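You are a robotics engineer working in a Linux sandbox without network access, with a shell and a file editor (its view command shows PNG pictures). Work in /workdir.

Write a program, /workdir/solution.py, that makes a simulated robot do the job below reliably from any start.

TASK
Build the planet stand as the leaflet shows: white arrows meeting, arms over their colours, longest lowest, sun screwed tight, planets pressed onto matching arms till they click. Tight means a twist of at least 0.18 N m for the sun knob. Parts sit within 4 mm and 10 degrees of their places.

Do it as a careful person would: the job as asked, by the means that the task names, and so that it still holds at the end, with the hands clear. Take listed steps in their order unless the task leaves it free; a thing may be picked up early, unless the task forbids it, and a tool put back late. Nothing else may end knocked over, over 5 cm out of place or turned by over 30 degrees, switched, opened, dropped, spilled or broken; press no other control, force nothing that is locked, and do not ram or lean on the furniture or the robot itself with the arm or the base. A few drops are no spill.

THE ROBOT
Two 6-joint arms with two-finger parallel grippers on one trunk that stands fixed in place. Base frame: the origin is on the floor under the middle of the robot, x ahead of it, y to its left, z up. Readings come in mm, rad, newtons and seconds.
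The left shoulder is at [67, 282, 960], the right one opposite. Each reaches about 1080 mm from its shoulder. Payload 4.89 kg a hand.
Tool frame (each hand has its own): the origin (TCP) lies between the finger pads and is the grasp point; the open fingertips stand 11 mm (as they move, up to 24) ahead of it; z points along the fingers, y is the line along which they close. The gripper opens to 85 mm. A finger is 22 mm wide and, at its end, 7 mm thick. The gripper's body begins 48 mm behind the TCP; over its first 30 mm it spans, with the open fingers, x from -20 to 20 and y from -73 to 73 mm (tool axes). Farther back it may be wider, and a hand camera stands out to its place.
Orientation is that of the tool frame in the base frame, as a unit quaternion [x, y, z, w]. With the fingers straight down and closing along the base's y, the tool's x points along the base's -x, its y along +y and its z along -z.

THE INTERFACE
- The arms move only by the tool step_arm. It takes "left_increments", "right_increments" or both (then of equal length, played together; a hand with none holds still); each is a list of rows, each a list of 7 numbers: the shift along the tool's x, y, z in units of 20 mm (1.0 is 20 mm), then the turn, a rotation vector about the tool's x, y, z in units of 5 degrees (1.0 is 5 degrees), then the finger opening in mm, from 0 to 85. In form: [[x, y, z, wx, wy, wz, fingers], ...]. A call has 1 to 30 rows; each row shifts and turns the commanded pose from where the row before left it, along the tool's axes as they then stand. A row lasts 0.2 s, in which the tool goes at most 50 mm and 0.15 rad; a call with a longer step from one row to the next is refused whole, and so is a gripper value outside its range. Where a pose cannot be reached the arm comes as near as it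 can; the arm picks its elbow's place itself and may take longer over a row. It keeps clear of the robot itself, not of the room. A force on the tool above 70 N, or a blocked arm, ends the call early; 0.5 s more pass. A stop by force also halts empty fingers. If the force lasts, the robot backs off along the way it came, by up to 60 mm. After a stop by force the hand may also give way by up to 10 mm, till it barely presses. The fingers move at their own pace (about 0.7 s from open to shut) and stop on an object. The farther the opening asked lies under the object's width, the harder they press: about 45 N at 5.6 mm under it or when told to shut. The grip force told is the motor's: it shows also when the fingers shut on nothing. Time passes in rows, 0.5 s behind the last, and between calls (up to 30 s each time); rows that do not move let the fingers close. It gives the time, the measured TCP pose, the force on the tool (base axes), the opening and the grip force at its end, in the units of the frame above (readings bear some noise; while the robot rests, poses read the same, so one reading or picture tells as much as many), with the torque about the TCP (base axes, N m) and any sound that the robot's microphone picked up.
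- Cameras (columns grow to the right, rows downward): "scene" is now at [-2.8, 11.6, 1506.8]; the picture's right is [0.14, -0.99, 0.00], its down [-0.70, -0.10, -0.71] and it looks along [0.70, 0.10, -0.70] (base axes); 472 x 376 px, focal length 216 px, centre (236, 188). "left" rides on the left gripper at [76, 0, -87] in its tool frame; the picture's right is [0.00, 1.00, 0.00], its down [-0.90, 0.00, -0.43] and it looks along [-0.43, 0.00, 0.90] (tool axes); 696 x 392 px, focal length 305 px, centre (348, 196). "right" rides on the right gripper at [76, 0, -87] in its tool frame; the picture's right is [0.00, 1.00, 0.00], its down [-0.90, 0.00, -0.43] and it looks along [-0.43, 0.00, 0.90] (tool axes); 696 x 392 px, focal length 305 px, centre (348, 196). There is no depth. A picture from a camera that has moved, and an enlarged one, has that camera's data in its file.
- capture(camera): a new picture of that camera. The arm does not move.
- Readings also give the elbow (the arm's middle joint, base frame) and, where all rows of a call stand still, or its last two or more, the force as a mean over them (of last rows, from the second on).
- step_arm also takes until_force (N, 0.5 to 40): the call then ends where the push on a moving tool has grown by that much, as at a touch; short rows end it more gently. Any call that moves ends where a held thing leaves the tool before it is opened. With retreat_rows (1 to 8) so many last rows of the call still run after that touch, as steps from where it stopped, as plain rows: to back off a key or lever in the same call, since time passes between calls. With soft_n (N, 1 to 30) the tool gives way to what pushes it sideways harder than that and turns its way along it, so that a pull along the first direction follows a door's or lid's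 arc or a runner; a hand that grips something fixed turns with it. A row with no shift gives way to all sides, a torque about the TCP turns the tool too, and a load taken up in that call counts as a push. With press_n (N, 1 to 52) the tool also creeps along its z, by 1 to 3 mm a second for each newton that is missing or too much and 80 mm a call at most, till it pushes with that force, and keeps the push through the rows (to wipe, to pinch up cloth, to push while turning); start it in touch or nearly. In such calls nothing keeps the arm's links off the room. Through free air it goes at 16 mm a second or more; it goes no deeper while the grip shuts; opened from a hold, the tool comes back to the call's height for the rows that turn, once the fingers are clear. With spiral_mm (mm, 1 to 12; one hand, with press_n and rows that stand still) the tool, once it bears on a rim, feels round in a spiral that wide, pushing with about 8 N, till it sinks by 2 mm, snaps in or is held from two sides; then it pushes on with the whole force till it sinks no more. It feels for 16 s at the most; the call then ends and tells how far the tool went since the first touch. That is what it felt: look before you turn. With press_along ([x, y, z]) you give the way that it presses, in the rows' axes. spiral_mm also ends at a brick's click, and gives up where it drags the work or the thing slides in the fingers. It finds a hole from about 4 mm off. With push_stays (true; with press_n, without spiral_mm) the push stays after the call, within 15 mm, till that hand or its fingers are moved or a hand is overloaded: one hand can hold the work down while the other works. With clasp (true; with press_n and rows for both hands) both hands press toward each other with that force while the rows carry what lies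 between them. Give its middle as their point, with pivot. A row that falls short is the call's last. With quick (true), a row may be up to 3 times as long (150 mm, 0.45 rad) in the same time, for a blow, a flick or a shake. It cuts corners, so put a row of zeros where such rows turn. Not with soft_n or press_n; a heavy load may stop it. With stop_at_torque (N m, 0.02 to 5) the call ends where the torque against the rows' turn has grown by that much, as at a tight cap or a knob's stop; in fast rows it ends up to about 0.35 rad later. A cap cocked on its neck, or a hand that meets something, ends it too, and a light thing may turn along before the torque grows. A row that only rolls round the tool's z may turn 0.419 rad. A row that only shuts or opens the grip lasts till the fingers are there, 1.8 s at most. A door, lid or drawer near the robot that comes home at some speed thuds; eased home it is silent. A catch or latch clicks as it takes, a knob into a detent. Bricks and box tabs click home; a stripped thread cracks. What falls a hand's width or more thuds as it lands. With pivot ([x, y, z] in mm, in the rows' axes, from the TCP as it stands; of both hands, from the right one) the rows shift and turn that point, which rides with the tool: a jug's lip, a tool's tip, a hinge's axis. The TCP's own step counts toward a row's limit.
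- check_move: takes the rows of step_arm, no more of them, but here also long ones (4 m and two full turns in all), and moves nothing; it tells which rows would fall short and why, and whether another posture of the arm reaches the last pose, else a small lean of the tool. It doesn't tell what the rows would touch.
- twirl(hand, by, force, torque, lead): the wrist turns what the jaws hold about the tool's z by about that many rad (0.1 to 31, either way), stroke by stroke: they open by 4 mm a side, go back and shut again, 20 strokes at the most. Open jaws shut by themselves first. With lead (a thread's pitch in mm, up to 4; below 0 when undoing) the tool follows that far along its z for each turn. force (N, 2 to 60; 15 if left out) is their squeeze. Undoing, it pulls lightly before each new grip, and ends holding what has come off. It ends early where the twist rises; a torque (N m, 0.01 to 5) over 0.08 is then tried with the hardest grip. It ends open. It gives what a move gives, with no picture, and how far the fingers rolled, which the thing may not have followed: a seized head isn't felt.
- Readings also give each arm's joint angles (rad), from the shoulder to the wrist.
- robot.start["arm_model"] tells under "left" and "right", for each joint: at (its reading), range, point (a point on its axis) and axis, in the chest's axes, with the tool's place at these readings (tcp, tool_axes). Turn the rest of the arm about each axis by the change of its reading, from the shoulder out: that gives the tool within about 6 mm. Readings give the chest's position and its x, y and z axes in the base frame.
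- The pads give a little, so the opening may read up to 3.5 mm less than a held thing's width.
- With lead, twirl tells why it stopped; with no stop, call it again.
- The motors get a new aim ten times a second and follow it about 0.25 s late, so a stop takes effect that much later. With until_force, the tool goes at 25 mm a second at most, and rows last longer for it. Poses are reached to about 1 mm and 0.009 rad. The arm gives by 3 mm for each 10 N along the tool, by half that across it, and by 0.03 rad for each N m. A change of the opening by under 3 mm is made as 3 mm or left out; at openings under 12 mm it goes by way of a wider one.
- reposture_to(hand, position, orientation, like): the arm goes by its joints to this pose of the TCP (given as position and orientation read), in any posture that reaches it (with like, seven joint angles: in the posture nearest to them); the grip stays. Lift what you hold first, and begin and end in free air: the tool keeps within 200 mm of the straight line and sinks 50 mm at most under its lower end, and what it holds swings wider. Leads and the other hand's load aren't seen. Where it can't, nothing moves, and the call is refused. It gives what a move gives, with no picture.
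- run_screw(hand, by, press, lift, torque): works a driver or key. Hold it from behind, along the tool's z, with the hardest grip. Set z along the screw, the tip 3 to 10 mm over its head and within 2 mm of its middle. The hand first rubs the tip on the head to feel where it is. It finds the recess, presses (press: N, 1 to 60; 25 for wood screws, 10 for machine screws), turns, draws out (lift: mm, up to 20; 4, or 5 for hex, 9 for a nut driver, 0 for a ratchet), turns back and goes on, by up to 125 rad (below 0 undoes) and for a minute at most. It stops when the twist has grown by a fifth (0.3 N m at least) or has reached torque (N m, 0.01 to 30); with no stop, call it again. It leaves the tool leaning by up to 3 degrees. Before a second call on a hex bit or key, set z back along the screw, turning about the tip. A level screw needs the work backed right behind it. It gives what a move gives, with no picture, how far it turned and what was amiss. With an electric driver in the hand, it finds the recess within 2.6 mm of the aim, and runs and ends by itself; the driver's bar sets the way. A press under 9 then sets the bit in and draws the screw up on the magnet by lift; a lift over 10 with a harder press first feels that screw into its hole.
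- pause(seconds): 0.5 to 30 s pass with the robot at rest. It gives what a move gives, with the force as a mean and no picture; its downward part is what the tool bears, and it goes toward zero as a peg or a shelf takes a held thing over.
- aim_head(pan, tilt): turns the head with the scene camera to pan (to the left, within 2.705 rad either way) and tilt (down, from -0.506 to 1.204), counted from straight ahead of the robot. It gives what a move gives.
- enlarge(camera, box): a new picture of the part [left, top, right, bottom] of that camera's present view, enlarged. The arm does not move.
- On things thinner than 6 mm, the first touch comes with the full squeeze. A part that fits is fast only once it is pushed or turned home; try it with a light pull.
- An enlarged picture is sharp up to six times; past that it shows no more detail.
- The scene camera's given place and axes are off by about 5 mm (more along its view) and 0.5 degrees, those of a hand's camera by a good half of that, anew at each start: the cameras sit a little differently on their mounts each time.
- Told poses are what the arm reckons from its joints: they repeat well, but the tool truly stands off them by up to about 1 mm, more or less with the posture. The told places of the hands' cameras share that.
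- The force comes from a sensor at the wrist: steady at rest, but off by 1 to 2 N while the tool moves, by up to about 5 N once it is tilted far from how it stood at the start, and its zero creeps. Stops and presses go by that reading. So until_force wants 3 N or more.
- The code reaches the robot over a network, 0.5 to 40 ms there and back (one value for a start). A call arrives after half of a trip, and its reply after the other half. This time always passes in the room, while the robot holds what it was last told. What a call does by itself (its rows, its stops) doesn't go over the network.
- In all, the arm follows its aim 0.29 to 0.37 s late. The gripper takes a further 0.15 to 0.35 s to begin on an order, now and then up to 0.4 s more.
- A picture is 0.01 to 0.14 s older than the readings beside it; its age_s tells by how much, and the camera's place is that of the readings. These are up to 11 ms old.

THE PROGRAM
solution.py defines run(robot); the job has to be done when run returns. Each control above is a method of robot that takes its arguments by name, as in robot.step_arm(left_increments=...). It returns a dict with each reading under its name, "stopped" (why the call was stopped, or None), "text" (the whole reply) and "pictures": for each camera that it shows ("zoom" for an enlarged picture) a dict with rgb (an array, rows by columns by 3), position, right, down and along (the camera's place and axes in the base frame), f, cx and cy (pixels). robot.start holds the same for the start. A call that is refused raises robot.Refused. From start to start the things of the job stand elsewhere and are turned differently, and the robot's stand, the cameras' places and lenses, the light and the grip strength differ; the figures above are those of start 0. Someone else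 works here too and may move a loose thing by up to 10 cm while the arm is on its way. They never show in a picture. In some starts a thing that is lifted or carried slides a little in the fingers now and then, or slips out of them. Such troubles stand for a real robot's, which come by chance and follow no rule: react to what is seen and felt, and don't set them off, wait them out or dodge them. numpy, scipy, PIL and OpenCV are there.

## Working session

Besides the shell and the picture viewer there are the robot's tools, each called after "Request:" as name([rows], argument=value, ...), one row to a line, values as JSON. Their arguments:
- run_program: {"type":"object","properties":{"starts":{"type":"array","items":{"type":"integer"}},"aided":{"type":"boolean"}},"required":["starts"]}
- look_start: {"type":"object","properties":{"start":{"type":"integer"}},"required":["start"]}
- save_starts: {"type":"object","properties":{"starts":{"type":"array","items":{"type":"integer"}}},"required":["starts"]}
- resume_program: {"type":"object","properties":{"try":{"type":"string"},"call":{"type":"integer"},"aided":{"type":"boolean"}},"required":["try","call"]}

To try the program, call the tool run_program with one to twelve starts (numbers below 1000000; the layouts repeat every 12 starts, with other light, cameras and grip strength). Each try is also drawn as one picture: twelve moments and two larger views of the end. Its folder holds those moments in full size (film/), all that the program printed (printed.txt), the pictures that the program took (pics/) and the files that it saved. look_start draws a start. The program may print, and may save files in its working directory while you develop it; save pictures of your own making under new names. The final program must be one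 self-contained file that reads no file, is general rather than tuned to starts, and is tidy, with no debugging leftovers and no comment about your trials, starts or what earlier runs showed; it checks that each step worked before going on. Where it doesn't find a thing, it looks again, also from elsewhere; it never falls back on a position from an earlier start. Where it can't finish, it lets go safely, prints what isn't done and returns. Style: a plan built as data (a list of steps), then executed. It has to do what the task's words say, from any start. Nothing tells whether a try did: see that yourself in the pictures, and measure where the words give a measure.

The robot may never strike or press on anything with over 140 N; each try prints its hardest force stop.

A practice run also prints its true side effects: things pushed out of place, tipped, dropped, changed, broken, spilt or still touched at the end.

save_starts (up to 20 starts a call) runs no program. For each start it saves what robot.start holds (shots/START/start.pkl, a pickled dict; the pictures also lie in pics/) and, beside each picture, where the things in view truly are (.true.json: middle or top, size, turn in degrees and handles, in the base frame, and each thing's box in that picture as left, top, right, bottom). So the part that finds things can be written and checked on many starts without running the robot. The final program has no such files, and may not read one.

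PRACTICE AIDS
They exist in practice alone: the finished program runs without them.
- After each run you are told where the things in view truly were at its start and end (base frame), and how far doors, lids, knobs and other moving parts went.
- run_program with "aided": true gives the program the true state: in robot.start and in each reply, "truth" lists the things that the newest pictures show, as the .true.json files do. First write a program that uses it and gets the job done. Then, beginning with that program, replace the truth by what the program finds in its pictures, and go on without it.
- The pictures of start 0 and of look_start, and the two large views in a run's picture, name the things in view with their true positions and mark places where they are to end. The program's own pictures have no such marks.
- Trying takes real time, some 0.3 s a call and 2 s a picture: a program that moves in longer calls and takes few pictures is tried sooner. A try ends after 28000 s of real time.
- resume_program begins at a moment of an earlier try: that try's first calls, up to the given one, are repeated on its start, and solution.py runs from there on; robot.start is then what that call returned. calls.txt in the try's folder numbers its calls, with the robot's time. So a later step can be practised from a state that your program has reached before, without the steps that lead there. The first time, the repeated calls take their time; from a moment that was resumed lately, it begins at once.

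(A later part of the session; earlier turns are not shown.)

Request:
run_program(starts=[60,61,62,63,64,65,66,67,68,69,70,71])

```text
start 60: the program ran to its end; ended at 1536 s after 917 calls; force stops 0; side effects: none; picture: runs/039_start60/film.png
truly, at the start (base frame, mm): zodiac dial middle [861.0, 295.0, 755.0], turned -8.0 degrees; blue planet arm middle [768.0, -118.0, 764.0], turned 91.0 degrees; brass spacer middle [699.0, -225.0, 754.0], turned 130.0 degrees; orange planet arm middle [882.0, -162.0, 764.0], turned -94.0 degrees; brass spacer middle [993.0, -338.0, 745.0], turned 138.0 degrees; red planet arm middle [661.0, 45.0, 764.0], turned 169.0 degrees; brass spacer middle [926.0, -294.0, 754.0], turned 18.0 degrees; green planet arm middle [690.0, 205.0, 764.0], turned 96.0 degrees; brass spacer middle [698.0, -90.0, 754.0], turned 161.0 degrees; grey planet arm middle [938.0, -114.0, 764.0], turned -75.0 degrees; brass spacer middle [773.0, -249.0, 754.0], turned 114.0 degrees; blue planet middle [681.0, 424.0, 765.0], turned -90.0 degrees; orange planet middle [893.0, 531.0, 757.0], turned 67.0 degrees; red planet middle [789.0, 491.0, 761.0], turned -78.0 degrees; green planet middle [862.0, 493.0, 762.0], turned 3.0 degrees; grey planet middle [893.0, 422.0, 760.0], turned -149.0 degrees
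truly, at the end (base frame, mm): zodiac dial middle [860.0, 84.0, 779.0], turned -90.0 degrees; blue planet arm middle [860.0, 141.0, 801.0], turned 90.0 degrees; brass spacer middle [860.0, 84.0, 820.0], turned -97.0 degrees; orange planet arm middle [902.0, 60.0, 820.0], turned -30.0 degrees; red planet arm middle [825.0, 64.0, 840.0], turned -151.0 degrees; brass spacer middle [861.0, 84.0, 840.0], turned 17.0 degrees; green planet arm middle [889.0, 100.0, 860.0], turned 29.0 degrees; grey planet arm middle [860.0, 60.0, 880.0], turned -91.0 degrees; brass spacer middle [860.0, 83.0, 801.0], turned 174.0 degrees; blue planet middle [861.0, 206.0, 828.0], turned 151.0 degrees; red planet middle [784.0, 41.0, 864.0], turned 160.0 degrees; green planet middle [923.0, 119.0, 885.0], turned -30.0 degrees; sun knob middle [860.0, 84.0, 910.0], turned 43.0 degrees
[91 144s] spacer: the spacer is no longer in the fingers
[117 194s] spacer: the spacer is no longer in the fingers
[202 314s] spacer: the spacer has moved
[643 1090s] orange planet: the orange planet is no longer in the fingers
[707 1203s] green planet: the green planet is no longer in the fingers
[738 1245s] green planet: the green planet is no longer in the fingers
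[917 1536s] The stand is built.

start 61: the program ran to its end; ended at 1338 s after 760 calls; force stops 0; side effects: none; picture: runs/039_start61/film.png
truly, at the start (base frame, mm): zodiac dial middle [890.0, 280.0, 755.0], turned -65.0 degrees; blue planet arm middle [887.0, -384.0, 764.0], turned -86.0 degrees; brass spacer middle [676.0, -380.0, 754.0], turned -108.0 degrees; orange planet arm middle [792.0, -367.0, 764.0], turned -52.0 degrees; brass spacer middle [880.0, -224.0, 754.0], turned -90.0 degrees; red planet arm middle [825.0, -196.0, 764.0], turned -90.0 degrees; brass spacer middle [729.0, -254.0, 754.0], turned -7.0 degrees; green planet arm middle [685.0, -143.0, 764.0], turned -142.0 degrees; brass spacer middle [935.0, -275.0, 754.0], turned 170.0 degrees; grey planet arm middle [917.0, -112.0, 764.0], turned 18.0 degrees; brass spacer middle [656.0, -266.0, 752.0], turned 69.0 degrees; blue planet middle [712.0, 176.0, 765.0], turned -17.0 degrees; orange planet middle [707.0, 314.0, 765.0], turned -170.0 degrees; red planet middle [683.0, 486.0, 752.0], turned 45.0 degrees; green planet middle [750.0, 490.0, 752.0], turned 91.0 degrees; grey planet middle [838.0, 417.0, 760.0], turned -76.0 degrees
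truly, at the end (base frame, mm): zodiac dial middle [860.0, 34.0, 779.0], turned -90.0 degrees; blue planet arm middle [860.0, 91.0, 801.0], turned 90.0 degrees; red planet arm middle [825.0, 15.0, 840.0], turned -151.0 degrees; green planet arm middle [888.0, 50.0, 860.0], turned 29.0 degrees; grey planet arm middle [859.0, 10.0, 880.0], turned -91.0 degrees; blue planet middle [860.0, 156.0, 828.0], turned 172.0 degrees; red planet middle [783.0, -9.0, 864.0], turned 59.0 degrees; green planet middle [922.0, 69.0, 885.0], turned -45.0 degrees; sun knob middle [860.0, 34.0, 910.0], turned 61.0 degrees
[126 196s] orange arm: the orange arm is no longer in the fingers
[289 474s] green arm: the green arm is no longer in the fingers
[615 1094s] green planet: the green planet is no longer in the fingers
[760 1338s] The stand is built.

start 62: the program ran to its end; ended at 1573 s after 904 calls; force stops 0; side effects: none; picture: runs/039_start62/film.png
truly, at the start (base frame, mm): zodiac dial middle [871.0, 211.0, 755.0], turned 171.0 degrees; blue planet arm middle [703.0, -44.0, 764.0], turned 64.0 degrees; brass spacer middle [722.0, -352.0, 754.0], turned -3.0 degrees; orange planet arm middle [882.0, -262.0, 764.0], turned -94.0 degrees; brass spacer middle [914.0, -401.0, 754.0], turned -135.0 degrees; red planet arm middle [793.0, -245.0, 764.0], turned 118.0 degrees; brass spacer middle [668.0, -371.0, 754.0], turned -173.0 degrees; green planet arm middle [672.0, -254.0, 764.0], turned -106.0 degrees; grey planet arm middle [944.0, -230.0, 764.0], turned -92.0 degrees; brass spacer middle [834.0, -345.0, 754.0], turned 155.0 degrees; blue planet middle [731.0, 427.0, 754.0], turned 111.0 degrees; orange planet middle [874.0, 415.0,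 757.0], turned 62.0 degrees; red planet middle [730.0, 328.0, 761.0], turned 14.0 degrees; green planet middle [669.0, 294.0, 763.0], turned 106.0 degrees; grey planet middle [703.0, 151.0, 760.0], turned 151.0 degrees; sun knob middle [940.0, 400.0, 766.0], turned 114.0 degrees
truly, at the end (base frame, mm): zodiac dial middle [860.0, -16.0, 779.0], turned -90.0 degrees; blue planet arm middle [860.0, 41.0, 801.0], turned 90.0 degrees; red planet arm middle [825.0, -36.0, 840.0], turned -151.0 degrees; green planet arm middle [888.0, 0.0, 860.0], turned 29.0 degrees; blue planet middle [861.0, 106.0, 828.0], turned 177.0 degrees; green planet middle [922.0, 19.0, 885.0], turned -103.0 degrees; sun knob middle [860.0, -16.0, 910.0], turned 77.0 degrees
[41 55s] dial: the dial is no longer in the fingers
[76 121s] dial: the dial is no longer in the fingers
[207 326s] orange arm: the orange arm is no longer in the fingers
[446 670s] grey arm: the grey arm is no longer in the fingers
[762 1314s] green planet: the green planet is no longer in the fingers
[904 1573s] The stand is built.

start 63: the program ran to its end; ended at 1299 s after 733 calls; force stops 0; side effects: none; picture: runs/039_start63/film.png
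truly, at the start (base frame, mm): zodiac dial middle [911.0, 283.0, 755.0], turned 81.0 degrees; blue planet arm middle [693.0, -126.0, 764.0], turned -163.0 degrees; brass spacer middle [888.0, -357.0, 754.0], turned -113.0 degrees; orange planet arm middle [882.0, -212.0, 764.0], turned -94.0 degrees; brass spacer middle [801.0, -93.0, 754.0], turned -17.0 degrees; red planet arm middle [809.0, -242.0, 764.0], turned 89.0 degrees; brass spacer middle [718.0, -261.0, 754.0], turned -30.0 degrees; green planet arm middle [685.0, 78.0, 764.0], turned 128.0 degrees; brass spacer middle [673.0, -234.0, 754.0], turned 69.0 degrees; grey planet arm middle [932.0, -151.0, 764.0], turned -96.0 degrees; brass spacer middle [654.0, -37.0, 751.0], turned 27.0 degrees; blue planet middle [691.0, 437.0, 765.0], turned 36.0 degrees; orange planet middle [962.0, 441.0, 765.0], turned 25.0 degrees; red planet middle [775.0, 529.0, 752.0], turned -108.0 degrees; green planet middle [600.0, 408.0, 752.0], turned -21.0 degrees; grey planet middle [862.0, 426.0, 760.0], turned 77.0 degrees
truly, at the end (base frame, mm): zodiac dial middle [860.0, 33.0, 779.0], turned -90.0 degrees; blue planet arm middle [860.0, 91.0, 801.0], turned 90.0 degrees; orange planet arm middle [901.0, 9.0, 820.0], turned -30.0 degrees; red planet arm middle [825.0, 14.0, 840.0], turned -150.0 degrees; green planet arm middle [888.0, 50.0, 860.0], turned 29.0 degrees; grey planet arm middle [859.0, 9.0, 880.0], turned -91.0 degrees; blue planet middle [860.0, 155.0, 828.0], turned -168.0 degrees; red planet middle [783.0, -9.0, 864.0], turned 105.0 degrees; green planet middle [922.0, 69.0, 885.0], turned -60.0 degrees; sun knob middle [860.0, 34.0, 910.0], turned 73.0 degrees
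[469 807s] orange planet: the orange planet is no longer in the fingers
[568 1014s] green planet: the green planet is no longer in the fingers
[733 1299s] The stand is built.

start 64: the program ran to its end; ended at 1876 s after 1077 calls; force stops 0; side effects: planet spacer on the floor; picture: runs/039_start64/film.png
truly, at the start (base frame, mm): zodiac dial middle [890.0, 330.0, 755.0], turned -65.0 degrees; blue planet arm middle [689.0, -156.0, 764.0], turned 45.0 degrees; brass spacer middle [946.0, -178.0, 754.0], turned -38.0 degrees; orange planet arm middle [882.0, -162.0, 764.0], turned -94.0 degrees; brass spacer middle [859.0, -268.0, 754.0], turned 58.0 degrees; red planet arm middle [825.0, -146.0, 764.0], turned -90.0 degrees; brass spacer middle [787.0, -297.0, 754.0], turned -93.0 degrees; green planet arm middle [693.0, 115.0, 764.0], turned -72.0 degrees; brass spacer middle [780.0, -87.0, 754.0], turned -90.0 degrees; grey planet arm middle [717.0, -11.0, 764.0], turned 94.0 degrees; brass spacer middle [835.0, -329.0, 754.0], turned -56.0 degrees; blue planet middle [692.0, 497.0, 765.0], turned 76.0 degrees; orange planet middle [924.0, 476.0, 766.0], turned -85.0 degrees; red planet middle [635.0, 285.0, 752.0], turned -173.0 degrees; green planet middle [631.0, 444.0, 753.0], turned -145.0 degrees; grey planet middle [883.0, 470.0, 764.0], turned -90.0 degrees
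truly, at the end (base frame, mm): zodiac dial middle [860.0, 84.0, 779.0], turned -90.0 degrees; blue planet arm middle [861.0, 142.0, 801.0], turned 90.0 degrees; red planet arm middle [825.0, 65.0, 841.0], turned -150.0 degrees; grey planet arm middle [860.0, 60.0, 880.0], turned -90.0 degrees; blue planet middle [772.0, 262.0, 765.0], turned -88.0 degrees; orange planet middle [791.0, 385.0, 766.0], turned 36.0 degrees; red planet middle [635.0, 285.0, 752.0], turned -173.0 degrees; green planet middle [717.0, 173.0, 761.0], turned 95.0 degrees; grey planet middle [883.0, 470.0, 764.0], turned -90.0 degrees; sun knob middle [669.0, 349.0, 768.0], turned 77.0 degrees
[204 296s] red arm: the red arm is no longer in the fingers
[275 401s] spacer: the spacer is no longer in the fingers
[300 445s] spacer: the spacer is no longer in the fingers
[434 670s] spacer: the spacer is no longer in the fingers
[546 893s] spacer: the spacer is not to be found
[604 993s] spacer: the spacer is not to be found
[750 1293s] spacer: the green planet has moved
[804 1382s] spacer: the spacer is not to be found
[864 1490s] spacer: the spacer is not to be found
[939 1637s] spacer: the spacer is not to be found
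[1037 1806s] spacer: the spacer has moved
[1055 1837s] spacer: the spacer has moved
[1074 1868s] spacer: the spacer has moved
[1077 1876s] Not done: spacer, sun, orange planet, green planet, grey planet, red planet, blue planet

start 65: the program ran to its end; ended at 1668 s after 968 calls; force stops 0; side effects: none; picture: runs/039_start65/film.png
truly, at the start (base frame, mm): zodiac dial middle [851.0, 271.0, 755.0], turned -172.0 degrees; blue planet arm middle [766.0, -169.0, 764.0], turned 95.0 degrees; brass spacer middle [863.0, -109.0, 754.0], turned -150.0 degrees; orange planet arm middle [690.0, -203.0, 764.0], turned 62.0 degrees; brass spacer middle [935.0, -275.0, 754.0], turned 81.0 degrees; red planet arm middle [825.0, -196.0, 764.0], turned -90.0 degrees; brass spacer middle [984.0, -340.0, 752.0], turned -101.0 degrees; green planet arm middle [640.0, -325.0, 761.0], turned -157.0 degrees; brass spacer middle [721.0, -292.0, 754.0], turned -104.0 degrees; grey planet arm middle [812.0, -304.0, 764.0], turned 170.0 degrees; brass spacer middle [649.0, -92.0, 750.0], turned -92.0 degrees; blue planet middle [796.0, 401.0, 765.0], turned 179.0 degrees; orange planet middle [846.0, 507.0, 757.0], turned 94.0 degrees; red planet middle [673.0, 299.0, 761.0], turned 7.0 degrees; green planet middle [719.0, 367.0, 763.0], turned 175.0 degrees; grey planet middle [1030.0, 473.0, 751.0], turned -49.0 degrees
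truly, at the end (base frame, mm): zodiac dial middle [860.0, 34.0, 779.0], turned -90.0 degrees; blue planet arm middle [861.0, 91.0, 801.0], turned 90.0 degrees; orange planet arm middle [902.0, 9.0, 820.0], turned -31.0 degrees; red planet arm middle [825.0, 14.0, 840.0], turned -151.0 degrees; green planet arm middle [889.0, 49.0, 860.0], turned 29.0 degrees; grey planet arm middle [860.0, 10.0, 880.0], turned -92.0 degrees; blue planet middle [861.0, 156.0, 828.0], turned 165.0 degrees; red planet middle [784.0, -9.0, 864.0], turned 165.0 degrees; green planet middle [923.0, 68.0, 885.0], turned 82.0 degrees; grey planet middle [859.0, -22.0, 903.0], turned 121.0 degrees; sun knob middle [860.0, 34.0, 910.0], turned 36.0 degrees
[81 115s] blue arm: the blue arm is no longer in the fingers
[338 513s] spacer: the spacer is no longer in the fingers
[361 553s] spacer: the spacer is no longer in the fingers
[422 640s] grey arm: the grey arm is no longer in the fingers
[692 1177s] orange planet: the orange planet is no longer in the fingers
[754 1289s] green planet: the green planet is no longer in the fingers
[812 1382s] grey planet: the grey planet is no longer in the fingers
[845 1439s] grey planet: the grey planet is no longer in the fingers
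[968 1668s] The stand is built.

start 66: the program ran to its end; ended at 1638 s after 945 calls; force stops 0; side effects: none; picture: runs/039_start66/film.png
truly, at the start (base frame, mm): zodiac dial middle [886.0, 298.0, 755.0], turned 4.0 degrees; blue planet arm middle [767.0, -167.0, 764.0], turned 99.0 degrees; brass spacer middle [726.0, -48.0, 754.0], turned 40.0 degrees; orange planet arm middle [854.0, -94.0, 764.0], turned -53.0 degrees; brass spacer middle [902.0, -208.0, 754.0], turned -50.0 degrees; red planet arm middle [656.0, 39.0, 764.0], turned -171.0 degrees; brass spacer middle [874.0, -271.0, 754.0], turned -107.0 degrees; green planet arm middle [804.0, -322.0, 764.0], turned -59.0 degrees; brass spacer middle [646.0, -34.0, 745.0], turned 12.0 degrees; grey planet arm middle [944.0, -130.0, 764.0], turned -92.0 degrees; brass spacer middle [703.0, -156.0, 754.0], turned -96.0 degrees; blue planet middle [665.0, 415.0, 765.0], turned 43.0 degrees; orange planet middle [929.0, 551.0, 755.0], turned 35.0 degrees; red planet middle [685.0, 209.0, 761.0], turned 104.0 degrees; green planet middle [790.0, 522.0, 752.0], turned 107.0 degrees; grey planet middle [711.0, 300.0, 760.0], turned 169.0 degrees
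truly, at the end (base frame, mm): zodiac dial middle [861.0, 84.0, 779.0], turned -91.0 degrees; blue planet arm middle [861.0, 141.0, 801.0], turned 90.0 degrees; brass spacer middle [860.0, 84.0, 821.0], turned 85.0 degrees; orange planet arm middle [902.0, 59.0, 820.0], turned -31.0 degrees; red planet arm middle [825.0, 64.0, 840.0], turned -151.0 degrees; green planet arm middle [889.0, 100.0, 860.0], turned 29.0 degrees; brass spacer middle [861.0, 84.0, 840.0], turned -108.0 degrees; brass spacer middle [861.0, 83.0, 801.0], turned 130.0 degrees; blue planet middle [861.0, 206.0, 828.0], turned -70.0 degrees; red planet middle [784.0, 41.0, 864.0], turned 163.0 degrees; green planet middle [923.0, 119.0, 885.0], turned -31.0 degrees; sun knob middle [860.0, 84.0, 910.0], turned 65.0 degrees
[162 246s] orange arm: the orange arm is no longer in the fingers
[195 306s] orange arm: the orange arm is no longer in the fingers
[287 442s] red arm: the red arm is no longer in the fingers
[693 1219s] green planet: the green planet is no longer in the fingers
[723 1267s] green planet: the green planet is no longer in the fingers
[753 1314s] green planet: the green planet is no longer in the fingers
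[811 1415s] grey planet: the grey planet is no longer in the fingers
[902 1568s] blue planet: the blue planet is no longer in the fingers
[945 1638s] The stand is built.

start 67: the program ran to its end; ended at 1865 s after 1143 calls; force stops 0; side effects: planet blue on the floor; picture: runs/039_start67/film.png
truly, at the start (base frame, mm): zodiac dial middle [890.0, 380.0, 755.0], turned -65.0 degrees; blue planet arm middle [685.0, -181.0, 764.0], turned -161.0 degrees; brass spacer middle [778.0, -63.0, 754.0], turned 15.0 degrees; orange planet arm middle [882.0, -112.0, 764.0], turned -94.0 degrees; brass spacer middle [850.0, -10.0, 754.0], turned 140.0 degrees; red planet arm middle [825.0, -96.0, 764.0], turned -90.0 degrees; brass spacer middle [714.0, -261.0, 754.0], turned -134.0 degrees; green planet arm middle [688.0, -43.0, 764.0], turned -94.0 degrees; brass spacer middle [659.0, -295.0, 750.0], turned -50.0 degrees; grey planet arm middle [944.0, -80.0, 764.0], turned -92.0 degrees; brass spacer middle [812.0, -247.0, 754.0], turned -144.0 degrees; blue planet middle [681.0, 211.0, 765.0], turned -44.0 degrees; orange planet middle [735.0, 274.0, 765.0], turned 98.0 degrees; red planet middle [644.0, 289.0, 752.0], turned -140.0 degrees; green planet middle [749.0, 454.0, 763.0], turned -99.0 degrees; grey planet middle [872.0, 543.0, 760.0], turned 56.0 degrees
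truly, at the end (base frame, mm): zodiac dial middle [860.0, 134.0, 779.0], turned -90.0 degrees; blue planet arm middle [861.0, 191.0, 801.0], turned 90.0 degrees; orange planet arm middle [902.0, 109.0, 820.0], turned -31.0 degrees; red planet arm middle [825.0, 115.0, 840.0], turned -151.0 degrees; grey planet arm middle [860.0, 110.0, 880.0], turned -91.0 degrees; sun knob middle [860.0, 134.0, 910.0], turned -170.0 degrees
[284 463s] grey arm: the grey arm is no longer in the fingers
[376 598s] sun: the sun is no longer in the fingers
[606 1049s] grey planet: the grey planet is no longer in the fingers
[652 1137s] grey planet: the grey planet is no longer in the fingers
[710 1227s] red planet: the red planet is no longer in the fingers
[787 1340s] blue planet: the blue planet is not to be found
[825 1397s] blue planet: the blue planet is not to be found
[865 1455s] blue planet: the blue planet is not to be found
[905 1513s] blue planet: the blue planet is not to be found
[942 1569s] blue planet: the blue planet is not to be found
[982 1628s] blue planet: the blue planet is not to be found
[1022 1687s] blue planet: the blue planet is not to be found
[1062 1744s] blue planet: the blue planet is not to be found
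[1100 1801s] blue planet: the blue planet is not to be found
[1139 1858s] blue planet: the blue planet is not to be found
[1143 1865s] Not done: blue planet

start 68: the program ran to its end; ended at 1039 s after 632 calls; force stops 0; side effects: none; picture: runs/039_start68/film.png
truly, at the start (base frame, mm): zodiac dial middle [959.0, 362.0, 755.0], turned 81.0 degrees; blue planet arm middle [944.0, -315.0, 761.0], turned -113.0 degrees; brass spacer middle [988.0, -99.0, 754.0], turned 169.0 degrees; orange planet arm middle [932.0, -112.0, 764.0], turned -94.0 degrees; brass spacer middle [910.0, -203.0, 754.0], turned -115.0 degrees; red planet arm middle [806.0, -161.0, 764.0], turned -99.0 degrees; brass spacer middle [744.0, -199.0, 754.0], turned -106.0 degrees; green planet arm middle [727.0, -41.0, 764.0], turned -153.0 degrees; brass spacer middle [699.0, -207.0, 750.0], turned 163.0 degrees; grey planet arm middle [705.0, 133.0, 764.0], turned 156.0 degrees; brass spacer middle [801.0, -299.0, 745.0], turned -75.0 degrees; blue planet middle [842.0, 575.0, 754.0], turned 107.0 degrees; orange planet middle [827.0, 450.0, 766.0], turned 125.0 degrees; red planet middle [663.0, 332.0, 752.0], turned -20.0 degrees; green planet middle [752.0, 328.0, 763.0], turned -103.0 degrees; grey planet middle [955.0, 525.0, 760.0], turned 35.0 degrees
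truly, at the end (base frame, mm): zodiac dial middle [911.0, 135.0, 779.0], turned -90.0 degrees; blue planet arm middle [911.0, 192.0, 801.0], turned 90.0 degrees; brass spacer middle [1072.0, 234.0, 745.0], turned -153.0 degrees; orange planet arm middle [953.0, 111.0, 821.0], turned -30.0 degrees; brass spacer middle [889.0, 70.0, 781.0], turned -119.0 degrees; red planet arm middle [876.0, 115.0, 841.0], turned -150.0 degrees; brass spacer middle [911.0, 135.0, 841.0], turned -75.0 degrees; green planet arm middle [940.0, 152.0, 859.0], turned 30.0 degrees; brass spacer middle [911.0, 135.0, 821.0], turned 39.0 degrees; grey planet arm middle [706.0, 133.0, 764.0], turned 156.0 degrees; brass spacer middle [911.0, 134.0, 801.0], turned -134.0 degrees; blue planet middle [842.0, 575.0, 754.0], turned 107.0 degrees; orange planet middle [827.0, 450.0, 766.0], turned 124.0 degrees; red planet middle [663.0, 332.0, 752.0], turned -20.0 degrees; green planet middle [754.0, 327.0, 763.0], turned -103.0 degrees; sun knob middle [806.0, 279.0, 768.0], turned -86.0 degrees
[86 142s] blue arm: the blue arm is no longer in the fingers
[214 363s] spacer: the spacer is no longer in the fingers
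[240 415s] spacer: the spacer is no longer in the fingers
[323 543s] red arm: the red arm is not properly in the hand
[442 739s] spacer: the spacer is no longer in the fingers
[469 788s] spacer: the spacer is no longer in the fingers
[501 840s] spacer: the spacer is no longer in the fingers
[525 891s] spacer: the spacer is no longer in the fingers
[604 992s] spacer: the spacer binds
[622 1023s] spacer: no free way for the arm
[624 1026s] spacer: no free way for the arm
[626 1029s] spacer: no free way for the arm
[628 1032s] spacer: no free way for the arm
[630 1036s] spacer: no free way for the arm
[632 1039s] no free way for the arm
[632 1039s] Not done: spacer, grey arm, spacer, sun, orange planet, green planet, grey planet, red planet, blue planet

start 69: the program ran to its end; ended at 1959 s after 1072 calls; force stops 0; side effects: none; picture: runs/039_start69/film.png
truly, at the start (base frame, mm): zodiac dial middle [865.0, 216.0, 755.0], turned -175.0 degrees; blue planet arm middle [768.0, -271.0, 764.0], turned -87.0 degrees; brass spacer middle [861.0, -399.0, 754.0], turned -21.0 degrees; orange planet arm middle [882.0, -262.0, 764.0], turned -94.0 degrees; brass spacer middle [717.0, -110.0, 754.0], turned -49.0 degrees; red planet arm middle [825.0, -246.0, 764.0], turned -90.0 degrees; brass spacer middle [661.0, -263.0, 754.0], turned 42.0 degrees; green planet arm middle [684.0, 34.0, 764.0], turned 118.0 degrees; brass spacer middle [686.0, -198.0, 754.0], turned 166.0 degrees; grey planet arm middle [945.0, -416.0, 764.0], turned 101.0 degrees; brass spacer middle [727.0, -394.0, 754.0], turned -176.0 degrees; blue planet middle [741.0, 323.0, 765.0], turned -176.0 degrees; orange planet middle [842.0, 370.0, 765.0], turned 105.0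 degrees; red planet middle [722.0, 131.0, 761.0], turned 91.0 degrees; green planet middle [997.0, 394.0, 752.0], turned 51.0 degrees; grey planet middle [708.0, 193.0, 760.0], turned 73.0 degrees
truly, at the end (base frame, mm): zodiac dial middle [859.0, -16.0, 779.0], turned -90.0 degrees; blue planet arm middle [860.0, 42.0, 801.0], turned 89.0 degrees; red planet arm middle [825.0, -36.0, 840.0], turned -150.0 degrees; green planet arm middle [888.0, 0.0, 860.0], turned 30.0 degrees; grey planet arm middle [859.0, -40.0, 880.0], turned -90.0 degrees; blue planet middle [861.0, 106.0, 828.0], turned 169.0 degrees; red planet middle [784.0, -59.0, 864.0], turned 148.0 degrees; green planet middle [922.0, 20.0, 885.0], turned -99.0 degrees; sun knob middle [860.0, -16.0, 910.0], turned 116.0 degrees
[595 1048s] green planet: the green planet is no longer in the fingers
[635 1121s] green planet: the green planet is no longer in the fingers
[669 1183s] green planet: the green planet is no longer in the fingers
[708 1256s] green planet: the green planet is no longer in the fingers
[759 1368s] green planet: the green planet is no longer in the fingers
[808 1468s] green planet: the green planet is no longer in the fingers
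[857 1582s] green planet: the green planet is no longer in the fingers
[884 1628s] green planet: the green planet has moved
[933 1713s] green planet: the green planet is no longer in the fingers
[1072 1959s] The stand is built.

start 70: the program ran to its end; ended at 2800 s after 1572 calls; force stops 0; side effects: planet orange on the floor; picture: runs/039_start70/film.png
truly, at the start (base frame, mm): zodiac dial middle [928.0, 218.0, 755.0], turned -113.0 degrees; blue planet arm middle [818.0, -271.0, 764.0], turned -87.0 degrees; brass spacer middle [776.0, -139.0, 754.0], turned 150.0 degrees; orange planet arm middle [932.0, -262.0, 764.0], turned -94.0 degrees; brass spacer middle [934.0, -375.0, 754.0], turned -159.0 degrees; red planet arm middle [826.0, -432.0, 764.0], turned -129.0 degrees; brass spacer middle [997.0, -416.0, 754.0], turned -99.0 degrees; green planet arm middle [693.0, -271.0, 761.0], turned -142.0 degrees; grey planet arm middle [747.0, -73.0, 764.0], turned -36.0 degrees; brass spacer middle [705.0, -387.0, 752.0], turned -165.0 degrees; blue planet middle [962.0, 421.0, 755.0], turned 139.0 degrees; orange planet middle [852.0, 426.0, 756.0], turned 64.0 degrees; red planet middle [737.0, 225.0, 761.0], turned -91.0 degrees; green planet middle [772.0, 381.0, 763.0], turned 77.0 degrees; grey planet middle [788.0, 261.0, 760.0], turned -128.0 degrees; sun knob middle [758.0, 74.0, 768.0], turned -112.0 degrees
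truly, at the end (base frame, mm): zodiac dial middle [916.0, -22.0, 779.0], turned -94.0 degrees; blue planet arm middle [920.0, 36.0, 801.0], turned 86.0 degrees; orange planet arm middle [956.0, -48.0, 820.0], turned -33.0 degrees; red planet arm middle [880.0, -40.0, 840.0], turned -153.0 degrees; green planet arm middle [945.0, -7.0, 860.0], turned 27.0 degrees; grey planet arm middle [914.0, -46.0, 880.0], turned -94.0 degrees; blue planet middle [925.0, 100.0, 828.0], turned 117.0 degrees; orange planet middle [380.0, -103.0, 17.0], turned -54.0 degrees; sun knob middle [916.0, -22.0, 910.0], turned 57.0 degrees
[100 156s] spacer: the spacer is no longer in the fingers
[182 287s] spacer: the spacer is no longer in the fingers
[326 519s] spacer: the spacer is no longer in the fingers
[439 683s] sun: the sun is no longer in the fingers
[677 1217s] orange planet: the orange planet is no longer in the fingers
[710 1276s] orange planet: the orange planet is no longer in the fingers
[750 1340s] orange planet: the orange planet is not to be found
[790 1406s] orange planet: the orange planet is not to be found
[832 1475s] orange planet: the orange planet is not to be found
[873 1543s] orange planet: the orange planet is not to be found
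[913 1610s] orange planet: the orange planet is not to be found
[954 1677s] orange planet: the orange planet is not to be found
[993 1742s] orange planet: the orange planet is not to be found
[1030 1806s] orange planet: the orange planet is not to be found
[1061 1870s] green planet: the green planet is no longer in the fingers
[1096 1952s] green planet: the green planet is no longer in the fingers
[1129 2012s] green planet: the green planet is no longer in the fingers
[1174 2098s] green planet: the green planet is not to be found
[1218 2174s] green planet: the green planet is not to be found
[1270 2268s] green planet: the green planet is not to be found
[1311 2339s] green planet: the green planet is not to be found
[1352 2410s] green planet: the green planet is not to be found
[1392 2482s] green planet: the green planet is not to be found
[1433 2555s] green planet: the green planet is not to be found
[1478 2636s] red planet: the red planet is no longer in the fingers
[1572 2800s] Not done: orange planet, green planet

start 71: the program ran to its end; ended at 708 s after 407 calls; force stops 0; side effects: none; picture: runs/039_start71/film.png
truly, at the start (base frame, mm): zodiac dial middle [876.0, 399.0, 755.0], turned -8.0 degrees; blue planet arm middle [683.0, 112.0, 764.0], turned 136.0 degrees; brass spacer middle [896.0, -228.0, 754.0], turned -80.0 degrees; orange planet arm middle [882.0, -112.0, 764.0], turned -94.0 degrees; red planet arm middle [784.0, -211.0, 764.0], turned 10.0 degrees; brass spacer middle [662.0, -179.0, 754.0], turned 98.0 degrees; green planet arm middle [894.0, -1.0, 764.0], turned 5.0 degrees; brass spacer middle [761.0, -74.0, 754.0], turned 0.0 degrees; grey planet arm middle [695.0, -79.0, 764.0], turned 145.0 degrees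; brass spacer middle [668.0, -291.0, 751.0], turned -177.0 degrees; blue planet middle [733.0, 285.0, 765.0], turned -31.0 degrees; orange planet middle [832.0, 579.0, 755.0], turned 126.0 degrees; red planet middle [748.0, 511.0, 761.0], turned -49.0 degrees; grey planet middle [883.0, 520.0, 764.0], turned -90.0 degrees; sun knob middle [639.0, 416.0, 760.0], turned -139.0 degrees
truly, at the end (base frame, mm): zodiac dial middle [876.0, 399.0, 755.0], turned -8.0 degrees; blue planet arm middle [683.0, 112.0, 764.0], turned 136.0 degrees; brass spacer middle [896.0, -228.0, 754.0], turned -80.0 degrees; orange planet arm middle [882.0, -112.0, 764.0], turned -94.0 degrees; brass spacer middle [890.0, -296.0, 750.0], turned -31.0 degrees; red planet arm middle [784.0, -211.0, 764.0], turned 10.0 degrees; green planet arm middle [894.0, -1.0, 764.0], turned 5.0 degrees; brass spacer middle [761.0, -74.0, 754.0], turned 0.0 degrees; grey planet arm middle [695.0, -79.0, 764.0], turned 145.0 degrees; brass spacer middle [668.0, -291.0, 751.0], turned -177.0 degrees; blue planet middle [733.0, 285.0, 765.0], turned -31.0 degrees; orange planet middle [832.0, 579.0, 755.0], turned 126.0 degrees; red planet middle [748.0, 511.0, 761.0], turned -49.0 degrees; green planet middle [927.0, 642.0, 753.0], turned -82.0 degrees; grey planet middle [883.0, 520.0, 764.0], turned -90.0 degrees; sun knob middle [639.0, 416.0, 760.0], turned -139.0 degrees
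[56 78s] dial: the dial is not to be found
[95 150s] dial: the dial is not to be found
[135 220s] dial: the dial is not to be found
[173 287s] dial: the dial is not to be found
[212 357s] dial: the dial is not to be found
[249 428s] dial: the dial is not to be found
[290 500s] dial: the dial is not to be found
[328 566s] dial: the dial is not to be found
[365 632s] dial: the dial is not to be found
[404 701s] dial: the dial is not to be found
[407 708s] Not done: dial, blue arm, spacer, orange arm, spacer, red arm, spacer, green arm, spacer, grey arm, spacer, sun, orange planet, green planet, grey planet, red planet, blue planet
```

```bash
cd /workdir; grep -E "^##|fit[0-9]|spotted|base " runs/039_start71/log.txt | grep -v -E "finger marks" | head -24 | cut -c1-170; ls runs/039_start71 | head -20
```

```text
   fit11 spot_base marble q=0.90 at [859.26 128.69 773.54] d [-0.74  0.69 -0.46] rot [ 0. -0. -0.] tilt 0.0 yaw -0.0
   fit12 find_fixtures tray q=0.81 at [817.71 127.83 749.54] d [-1.54 -0.86 -0.  ] rot [-0.   -0.   -0.84] tilt 0.0 yaw 89.2
16 16s l travel<go_and_look<measure_base n=18  828.4 146.0 981.8 F -0.7 0.0 0.0 T 0.0 -0.1 0.0 w 85.3 0.0  
   fit13 spot_base marble q=0.92 at [861.12 134.72 771.15] d [-0.14  0.03 -2.39] rot [-0.  0. -0.] tilt 0.0 yaw -0.0
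   fit14 measure_base base q=0.86 at [860.74 134.85 772.35] d [-0.38  0.13  1.2 ] rot [0. 0. 1.] tilt 0.0 yaw 90.0
   fit15 get_ready base q=0.90 at [859.76 128.58 773.3 ] d [-0.97 -6.27  0.95] rot [ 0. -0. -0.] tilt 0.0 yaw 90.0
   fit16 find_fixtures tray q=0.81 at [818.94 133.95 748.35] d [-1.29 -1.01  0.  ] rot [ 0.   -0.   -0.84] tilt 0.0 yaw 89.2
   spotted 15 of 17 missing ['dial', 'orange planet']
   base [860.74 134.85 772.35] 90.0 tray [818.94 133.95 748.35] ['leaflet', 'wall', 'wall']
   spotted 15 of 17 missing ['dial', 'orange planet']
   spotted 15 of 17 missing ['dial', 'orange planet']
   spotted 0 of 1 missing ['dial']
   spotted 0 of 1 missing ['dial']
   spotted 0 of 1 missing ['dial']
   spotted 0 of 1 missing ['dial']
   spotted 0 of 1 missing ['dial']
   spotted 0 of 1 missing ['dial']
## [56] dial: the dial is not to be found
61 90s l travel<go_and_look<measure_base n=18  831.0 154.2 978.6 F -0.1 -0.2 -0.2 T 0.01 -0.02 0.01 w 85.3 0.2  
   fit17 spot_base marble q=0.91 at [861.21 135.17 771.05] d [ 0.47  0.32 -1.31] rot [ 0. -0.  0.] tilt 0.0 yaw 0.0
   fit18 measure_base base q=0.87 at [860.58 135.07 772.39] d [-0.63 -0.1   1.34] rot [0.   0.   0.96] tilt 0.0 yaw 90.0
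   fit19 inspect dial q=0.19 at [860.39 135.13 780.58] d [-0.19  0.06  0.19] rot [ 0.33 -0.56 -0.56] tilt 0.6 yaw 89.4
   fit20 inspect dial q=0.18 at [860.2  135.25 785.38] d [-0.38  0.18 -0.01] rot [-0.62  0.54 -0.12] tilt 0.8 yaw 89.8
   fit21 inspect dial q=0.21 at [860.9  135.02 791.45] d [ 0.32 -0.05  1.06] rot [-1.38 -3.91  0.09] tilt 4.1 yaw 90.0
calls.txt
film
film.png
fits
ft.txt
log.txt
pics
printed.txt
solution.py
state0.pkl
survey112.jpg
survey112.pkl
survey118.jpg
survey118.pkl
survey121.jpg
survey121.pkl
survey123.jpg
survey123.pkl
survey125.jpg
survey125.pkl
```

```bash
cd /workdir && wc -l src/*.py && cat src/e_spot.py && cat src/g_bench.py
```

```text
  102 src/a_geometry.py
  161 src/b_shapes.py
  146 src/c_parts.py
  157 src/d_fit.py
   77 src/e_spot.py
  234 src/f_arm.py
  191 src/g_bench.py
  329 src/h_plan.py
  333 src/i_work.py
  291 src/j_steps.py
 2021 total
# --------------------------------------------------------------------------
# Spotting parts by their colours
# --------------------------------------------------------------------------

SHADES = {"marble": ("marble", "grey", "navy", "white"),
          "navy": ("marble", "grey", "navy", "white", "blue")}


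class Colours:
    """Which pixels of a view show which colour, less those that known things explain."""

    def __init__(self, view, known=()):
        self.view = view
        red, green, blue = np.moveaxis(cv2.GaussianBlur(view.rgb, (0, 0), 0.6) + 6, 2, 0)
        warm, yellow = np.log(red / green), np.log(green / blue)
        neutral = (abs(warm - 0.06) < 0.15) & (yellow < 0.21)
        self.masks = {
            "brass": (yellow - warm > 0.3) & (warm > 0) & (warm < 0.56) & (yellow > 0.45) | (green > 240),
            "orange": (warm > 0.57) & (warm < 1) & (yellow > 0.68),
            "red": (warm > 0.75) & (yellow < 0.65) | (warm > 0.4) & (yellow < 0.4 * warm),
            "green": (warm < -0.15) & (yellow > 0.1),
            "blue": (yellow < -0.33) & (warm < -0.04) & (blue > 60),
            "grey": neutral & (yellow > -0.15) & (green > 45),
            "marble": neutral & (green < 140),
            "navy": (yellow < 0.1) & (green < 75),
            "white": (warm < 0.2) & (yellow < 0.3) & (green > 125),
            "wood": (warm > 0.2) & (yellow > 0.2)}
        self.masks["dark"] = self.masks["marble"] | self.masks["navy"]
        for body in (*known, *view.blockers):
            self.erase(body)

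    def erase(self, body, margin=3.0):
        for solid in body.solids:
            points = carry(body.pose, solid.skin)
            points = points[carry(inverse(self.view.pose), points)[:, 2] > 10]
            if solid.colour not in (None, "wood") and len(points):
                outline = cv2.convexHull(np.clip(self.view.project(points), -9999, 9999).round().astype(np.int32))
                covered = cv2.fillConvexPoly(np.zeros(self.view.rgb.shape[:2], np.uint8), outline, 1)
                width = int(np.clip(2 * margin * self.view.pixels_per_mm(points.mean(0)), 1, 40))
                cv2.polylines(covered, [outline], True, 1, width)
                for colour in SHADES.get(solid.colour, [solid.colour] if solid.colour in self.masks else self.masks):
                    self.masks[colour] &= covered == 0

    def share(self, colour, points):
        """The share of the points (along the last axis) that show the colour."""
        pixels = self.view.project(points)
        columns, rows = np.moveaxis(np.clip(pixels.round(), 0, self.view.size - 1).astype(int), -1, 0)
        shown = self.masks[colour.split()[-1]][rows, columns] & self.view.shows(pixels)
        return (shown != colour.startswith("not ")).mean(-1)

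    def likeness(self, marks, places, yaw):
        shares = [self.share(colour, places[..., None, :] + points @ turn(yaw * UP).T) for colour, points in marks]
        return np.exp(np.mean(np.log(np.maximum(shares, 0.05)), axis=0))

    def match(self, marks, places, yaws):
        """The level pose at which the marks fit best, or None."""
        colour, points = marks[0]
        places = places[self.share(colour, places[:, None] + points[::len(points) // 8]) > 0.45]
        places = places[self.share(colour, places[:, None] + points) > 0.55]
        if len(places) == 0:
            return None
        scores = np.array([self.likeness(marks, places, yaw) for yaw in yaws])
        best_yaw, best_place = np.unravel_index(scores.argmax(), scores.shape)
        if scores.max() < 0.7:
            return None
        alike = (scores[best_yaw] > scores.max() - 0.03) & (np.linalg.norm(places - places[best_place], axis=1) < 8)
        return level(places[alike].mean(0), yaws[best_yaw])

    def spot(self, part, places):
        """The part, level, at the best of the places for its origin, or None."""
        for marks in filter(None, (part.marks, part.rough_marks)):
            pose = self.match(marks, places, span(0, 357, 3) if part.keyed else [0.0])
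            if pose is not None:
                return part.at(pose)
        return None


# --------------------------------------------------------------------------
# What stands on the table
# --------------------------------------------------------------------------

USUAL_TABLE_HEIGHT = 750.0


def survey_picture(robot, correction):
    """The middle of the scene camera's view, put together from enlarged pictures."""
    size = SCENE_PICTURE // 4
    corners = [[SCENE_PICTURE // 2 + size * (column, row) - (3 * size[0] // 2, size[1]) for column in range(3)]
               for row in range(2)]
    tiles = [[robot.enlarge(camera="scene", box=[int(edge) for edge in (*corner, *(corner + size))])["pictures"]["zoom"]
              for corner in row] for row in corners]
    return View({**tiles[0][0], "rgb": np.vstack([np.hstack([tile["rgb"] for tile in row]) for row in tiles])},
                correction)


class Bench:
    """The fixed things and the parts.

    Parts are built (in place), loose (lying about) or perched (on their post or peg, but not yet home).
    Phantoms are places where a part seemed to lie, but did not.
    """

    def __init__(self):
        self.base = self.tray = self.table = None
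        self.room, self.built, self.loose, self.perched, self.phantoms = [], [], [], [], []

    @property
    def post(self):
        return POST.at(self.base.pose)

    @property
    def floor(self):
        """The height of the tray's top."""
        return self.tray.place[2]

    def supports(self):
        return [self.table, self.tray, self.base]

    def stand(self):
        """The post and all that is on it."""
        return [self.post, *self.built, *self.perched]

    def obstacles(self, without=None):
        bodies = (*self.supports(), PINS.at(self.tray.pose), *self.stand(), *self.room, *self.loose)
        return [body for body in bodies if body is not without]

    def update(self, old, new):
        self.loose = [part for part in self.loose if old is None or (part.place != old.place).any()]
        self.loose += [new] if new is not None else []

    def move_base(self, base):
        if self.built:
            base = base.at(raised(base.pose, self.base.place[2] - base.place[2]))
        change = base.pose @ inverse(self.base.pose)
        self.base = base
        self.built, self.perched = ([part.at(change @ part.pose) for part in parts]
                                    for parts in (self.built, self.perched))

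    def find_fixtures(self, view, base):
        """Places the tray, the table, the leaflet and any wall beside the table, given the base in that view."""
        tray = make_tray().at(level(base.place + (-40, 0, -BASE_HEIGHT), 90))
        self.tray = fit(tray, [view], (10, 10, 0, 0, 0, 2), [base])[0]
        middle, top = self.tray.place, self.floor - TRAY_HEIGHT
        self.table = Body("table", [block("wood", (middle[0] - 290, 1600), (-900, 900), (top - 200, top))])
        colours = Colours(view, [base, POST.at(base.pose)])
        leaflet = colours.spot(make_leaflet(), grid(middle[0] + span(160, 330, 5), middle[1] + span(-250, 250, 8), top))
        self.room = [leaflet] if leaflet is not None else []
        for side in (-1, 1):
            ys = middle[1] + side * span(450, 800, 5)
            lines = grid(span(750, 1100, 25), ys, top).reshape(len(ys), -1, 3)
            bare = (colours.share("wood", lines) < 0.4) & view.shows(view.project(lines)).all(1)
            if bare.sum() > 12:
                edge = ys[np.convolve(bare, np.ones(5), "valid").argmax()]
                self.room.append(Body("wall", [block("wood", (-200, 1600), (edge, edge + side * 1800), (0, 2000))],
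                                      skin=np.array([[0, edge, 0.0]])))

    def ground(self, places):
        """The height of the table, the tray, the base or the dial on it at these places."""
        places = places * (1, 1, 0) + (self.floor - 1) * UP
        on_tray, on_base = self.tray.distance(places) < 0, self.base.distance(places + 12 * UP) < 0
        on_dial = (np.linalg.norm((places - self.base.place)[:, :2], axis=1) < DIAL_RADIUS) & bool(self.built)
        return self.floor + np.select([on_dial, on_base, on_tray], [BASE_HEIGHT + 3, BASE_HEIGHT, 0], -TRAY_HEIGHT)

    def levels(self, part):
        """The heights of what a roughly placed part may lie on."""
        return np.unique(self.ground(np.vstack([part.points(), part.place + around(part.width / 2 + 6)])))

    def lying_places(self, part, middle, reach):
        """Where the part's origin would be if it lay round there."""
        places = grid(middle[0] + span(-reach[0], reach[0], 2.5), middle[1] + span(-reach[1], reach[1], 2.5), 0.0)
        return places + np.outer(self.ground(places) + (part.width / 2 if part.knob else part.depth), UP)

    def colours(self, view):
        return Colours(view, [self.base, *self.stand(), *self.room])

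    def spot_parts(self, view, parts, known=()):
        """Those of the parts that the view shows lying about, roughly placed."""
        colours, found = self.colours(view), []
        for part in known:
            colours.erase(part)
        for part in largest_first(parts):
            places = self.lying_places(part, self.tray.place + (70, 0, 0), (300, 590))
            for phantom in self.phantoms:
                if phantom.name == part.name:
                    places = places[np.linalg.norm(places - phantom.place, axis=1) > 25]
            part = colours.spot(part, places[view.shows(view.project(places))])
            if part is not None:
                colours.erase(part)
                found.append(part)
        return found

    def look_round(self, view, part):
        """Corrects the tray and the part's neighbours by a close view; returns the part as spotted, or None."""
        self.tray = fit(self.tray, [view], (2, 2, 0, 0, 0, 0.3), [self.base])[0]
        colours, result = self.colours(view), None
        for other in largest_first(self.loose):
            distance = other.distance(part.place[None])[0]
            seen = colours.spot(other, self.lying_places(other, other.place, (20, 20))) if distance < 130 else None
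            if other is part:
                result = seen
            elif seen is not None:
                self.update(other, fit_lying(seen, view, self.levels(seen))[0] if distance < 60 else seen)
            colours.erase(seen or other)
        return result


POST, PINS = make_post(), make_pins()


def largest_first(parts):
    return sorted(parts, key=lambda part: (not part.keyed, -part.width))


def fit_stand(base, views, spread, others=()):
    """Fits the base together with its post."""
    stand, share = fit(Body("stand", base.solids + POST.solids, base.pose), views, spread, others)
    return base.at(stand.pose), share


def arrow_contrast(base, view):
    """How much brighter than the marble round it the view shows the base's arrow."""
    pointer = base.solids[1]
    inside, outside = (sample(view.tones, view.project(carry(base.pose, points))[None])[0, :, 0]
                       for points in (pointer.inside, pointer.outside))
    return inside.min() - outside.mean()


def spot_base(view, middle, reach):
    """The base where a view shows it within reach of the middle, turned to its arrow; or None."""
    places = grid(middle[0] + span(-reach[0], reach[0], 4), middle[1] + span(-reach[1], reach[1], 4), middle[2])
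    base = Colours(view).spot(make_base(), places[view.shows(view.project(places))])
    if base is None:
        return None
    marble = fit(Body("marble", base.solids[:1], base.pose), [view], (9, 9, 9, 0, 0, 0))[0]
    return max((base.at(level(marble.place, yaw)) for yaw in range(360)), key=lambda base: arrow_contrast(base, view))


def collar_evidence(knob, colours):
    """The share of the collar that stands out past the ball and shows brass, less the share that does not."""
    ball, collar = knob.solids
    points = carry(knob.pose, collar.skin * (0.8, 0.8, 1))
    off_centre = np.linalg.norm(np.cross(points - knob.place, unit(points - colours.view.eye)), axis=1)
    past = off_centre > ball.radius + 1
    return past.mean() * (2 * colours.share("brass", points[past]) - 1) if past.any() else 0.0


def fit_lying(part, view, levels, others=()):
    """Fits a roughly placed part, trying each way that it may lie; lying flat has the benefit of the doubt."""
    colours = Colours(view, others)

    def guesses(*tilts):
        ways = [turn(part.keyed * bearing(part.pose[:3, 0]) * UP) @ turn(tilt) for tilt in (0 * UP, *tilts)]
        return [part.at(frame(view.on_plane(view.project(part.place), height - (part.skin @ axes[2]).min()), axes))
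                for axes in ways for height in levels]

    def merit(found):
        seen, share, doubt = found
        evidence = collar_evidence(seen, colours) if part.knob else 0
        return (share - doubt + evidence / 2) * len(visible_edges(seen, view, others)[0])

    found = [] if part.knob else [(*fit(guess, [view], (3, 3, 0.15, 0.1, 0.1, 2 * part.keyed), others), 0.3)
                                  for guess in guesses()]
    if all(share < 0.85 for _, share, _ in found):
        spread = (3, 3, 4, 6, 5, 4) if part.keyed else (2.5, 2.5, 2.5, 12, 12, 0)
        found += [(*fit(guess, [view], spread, others), 0.4) for guess in guesses(*part.tilts)]
    return max(found, key=merit)[:2]
```

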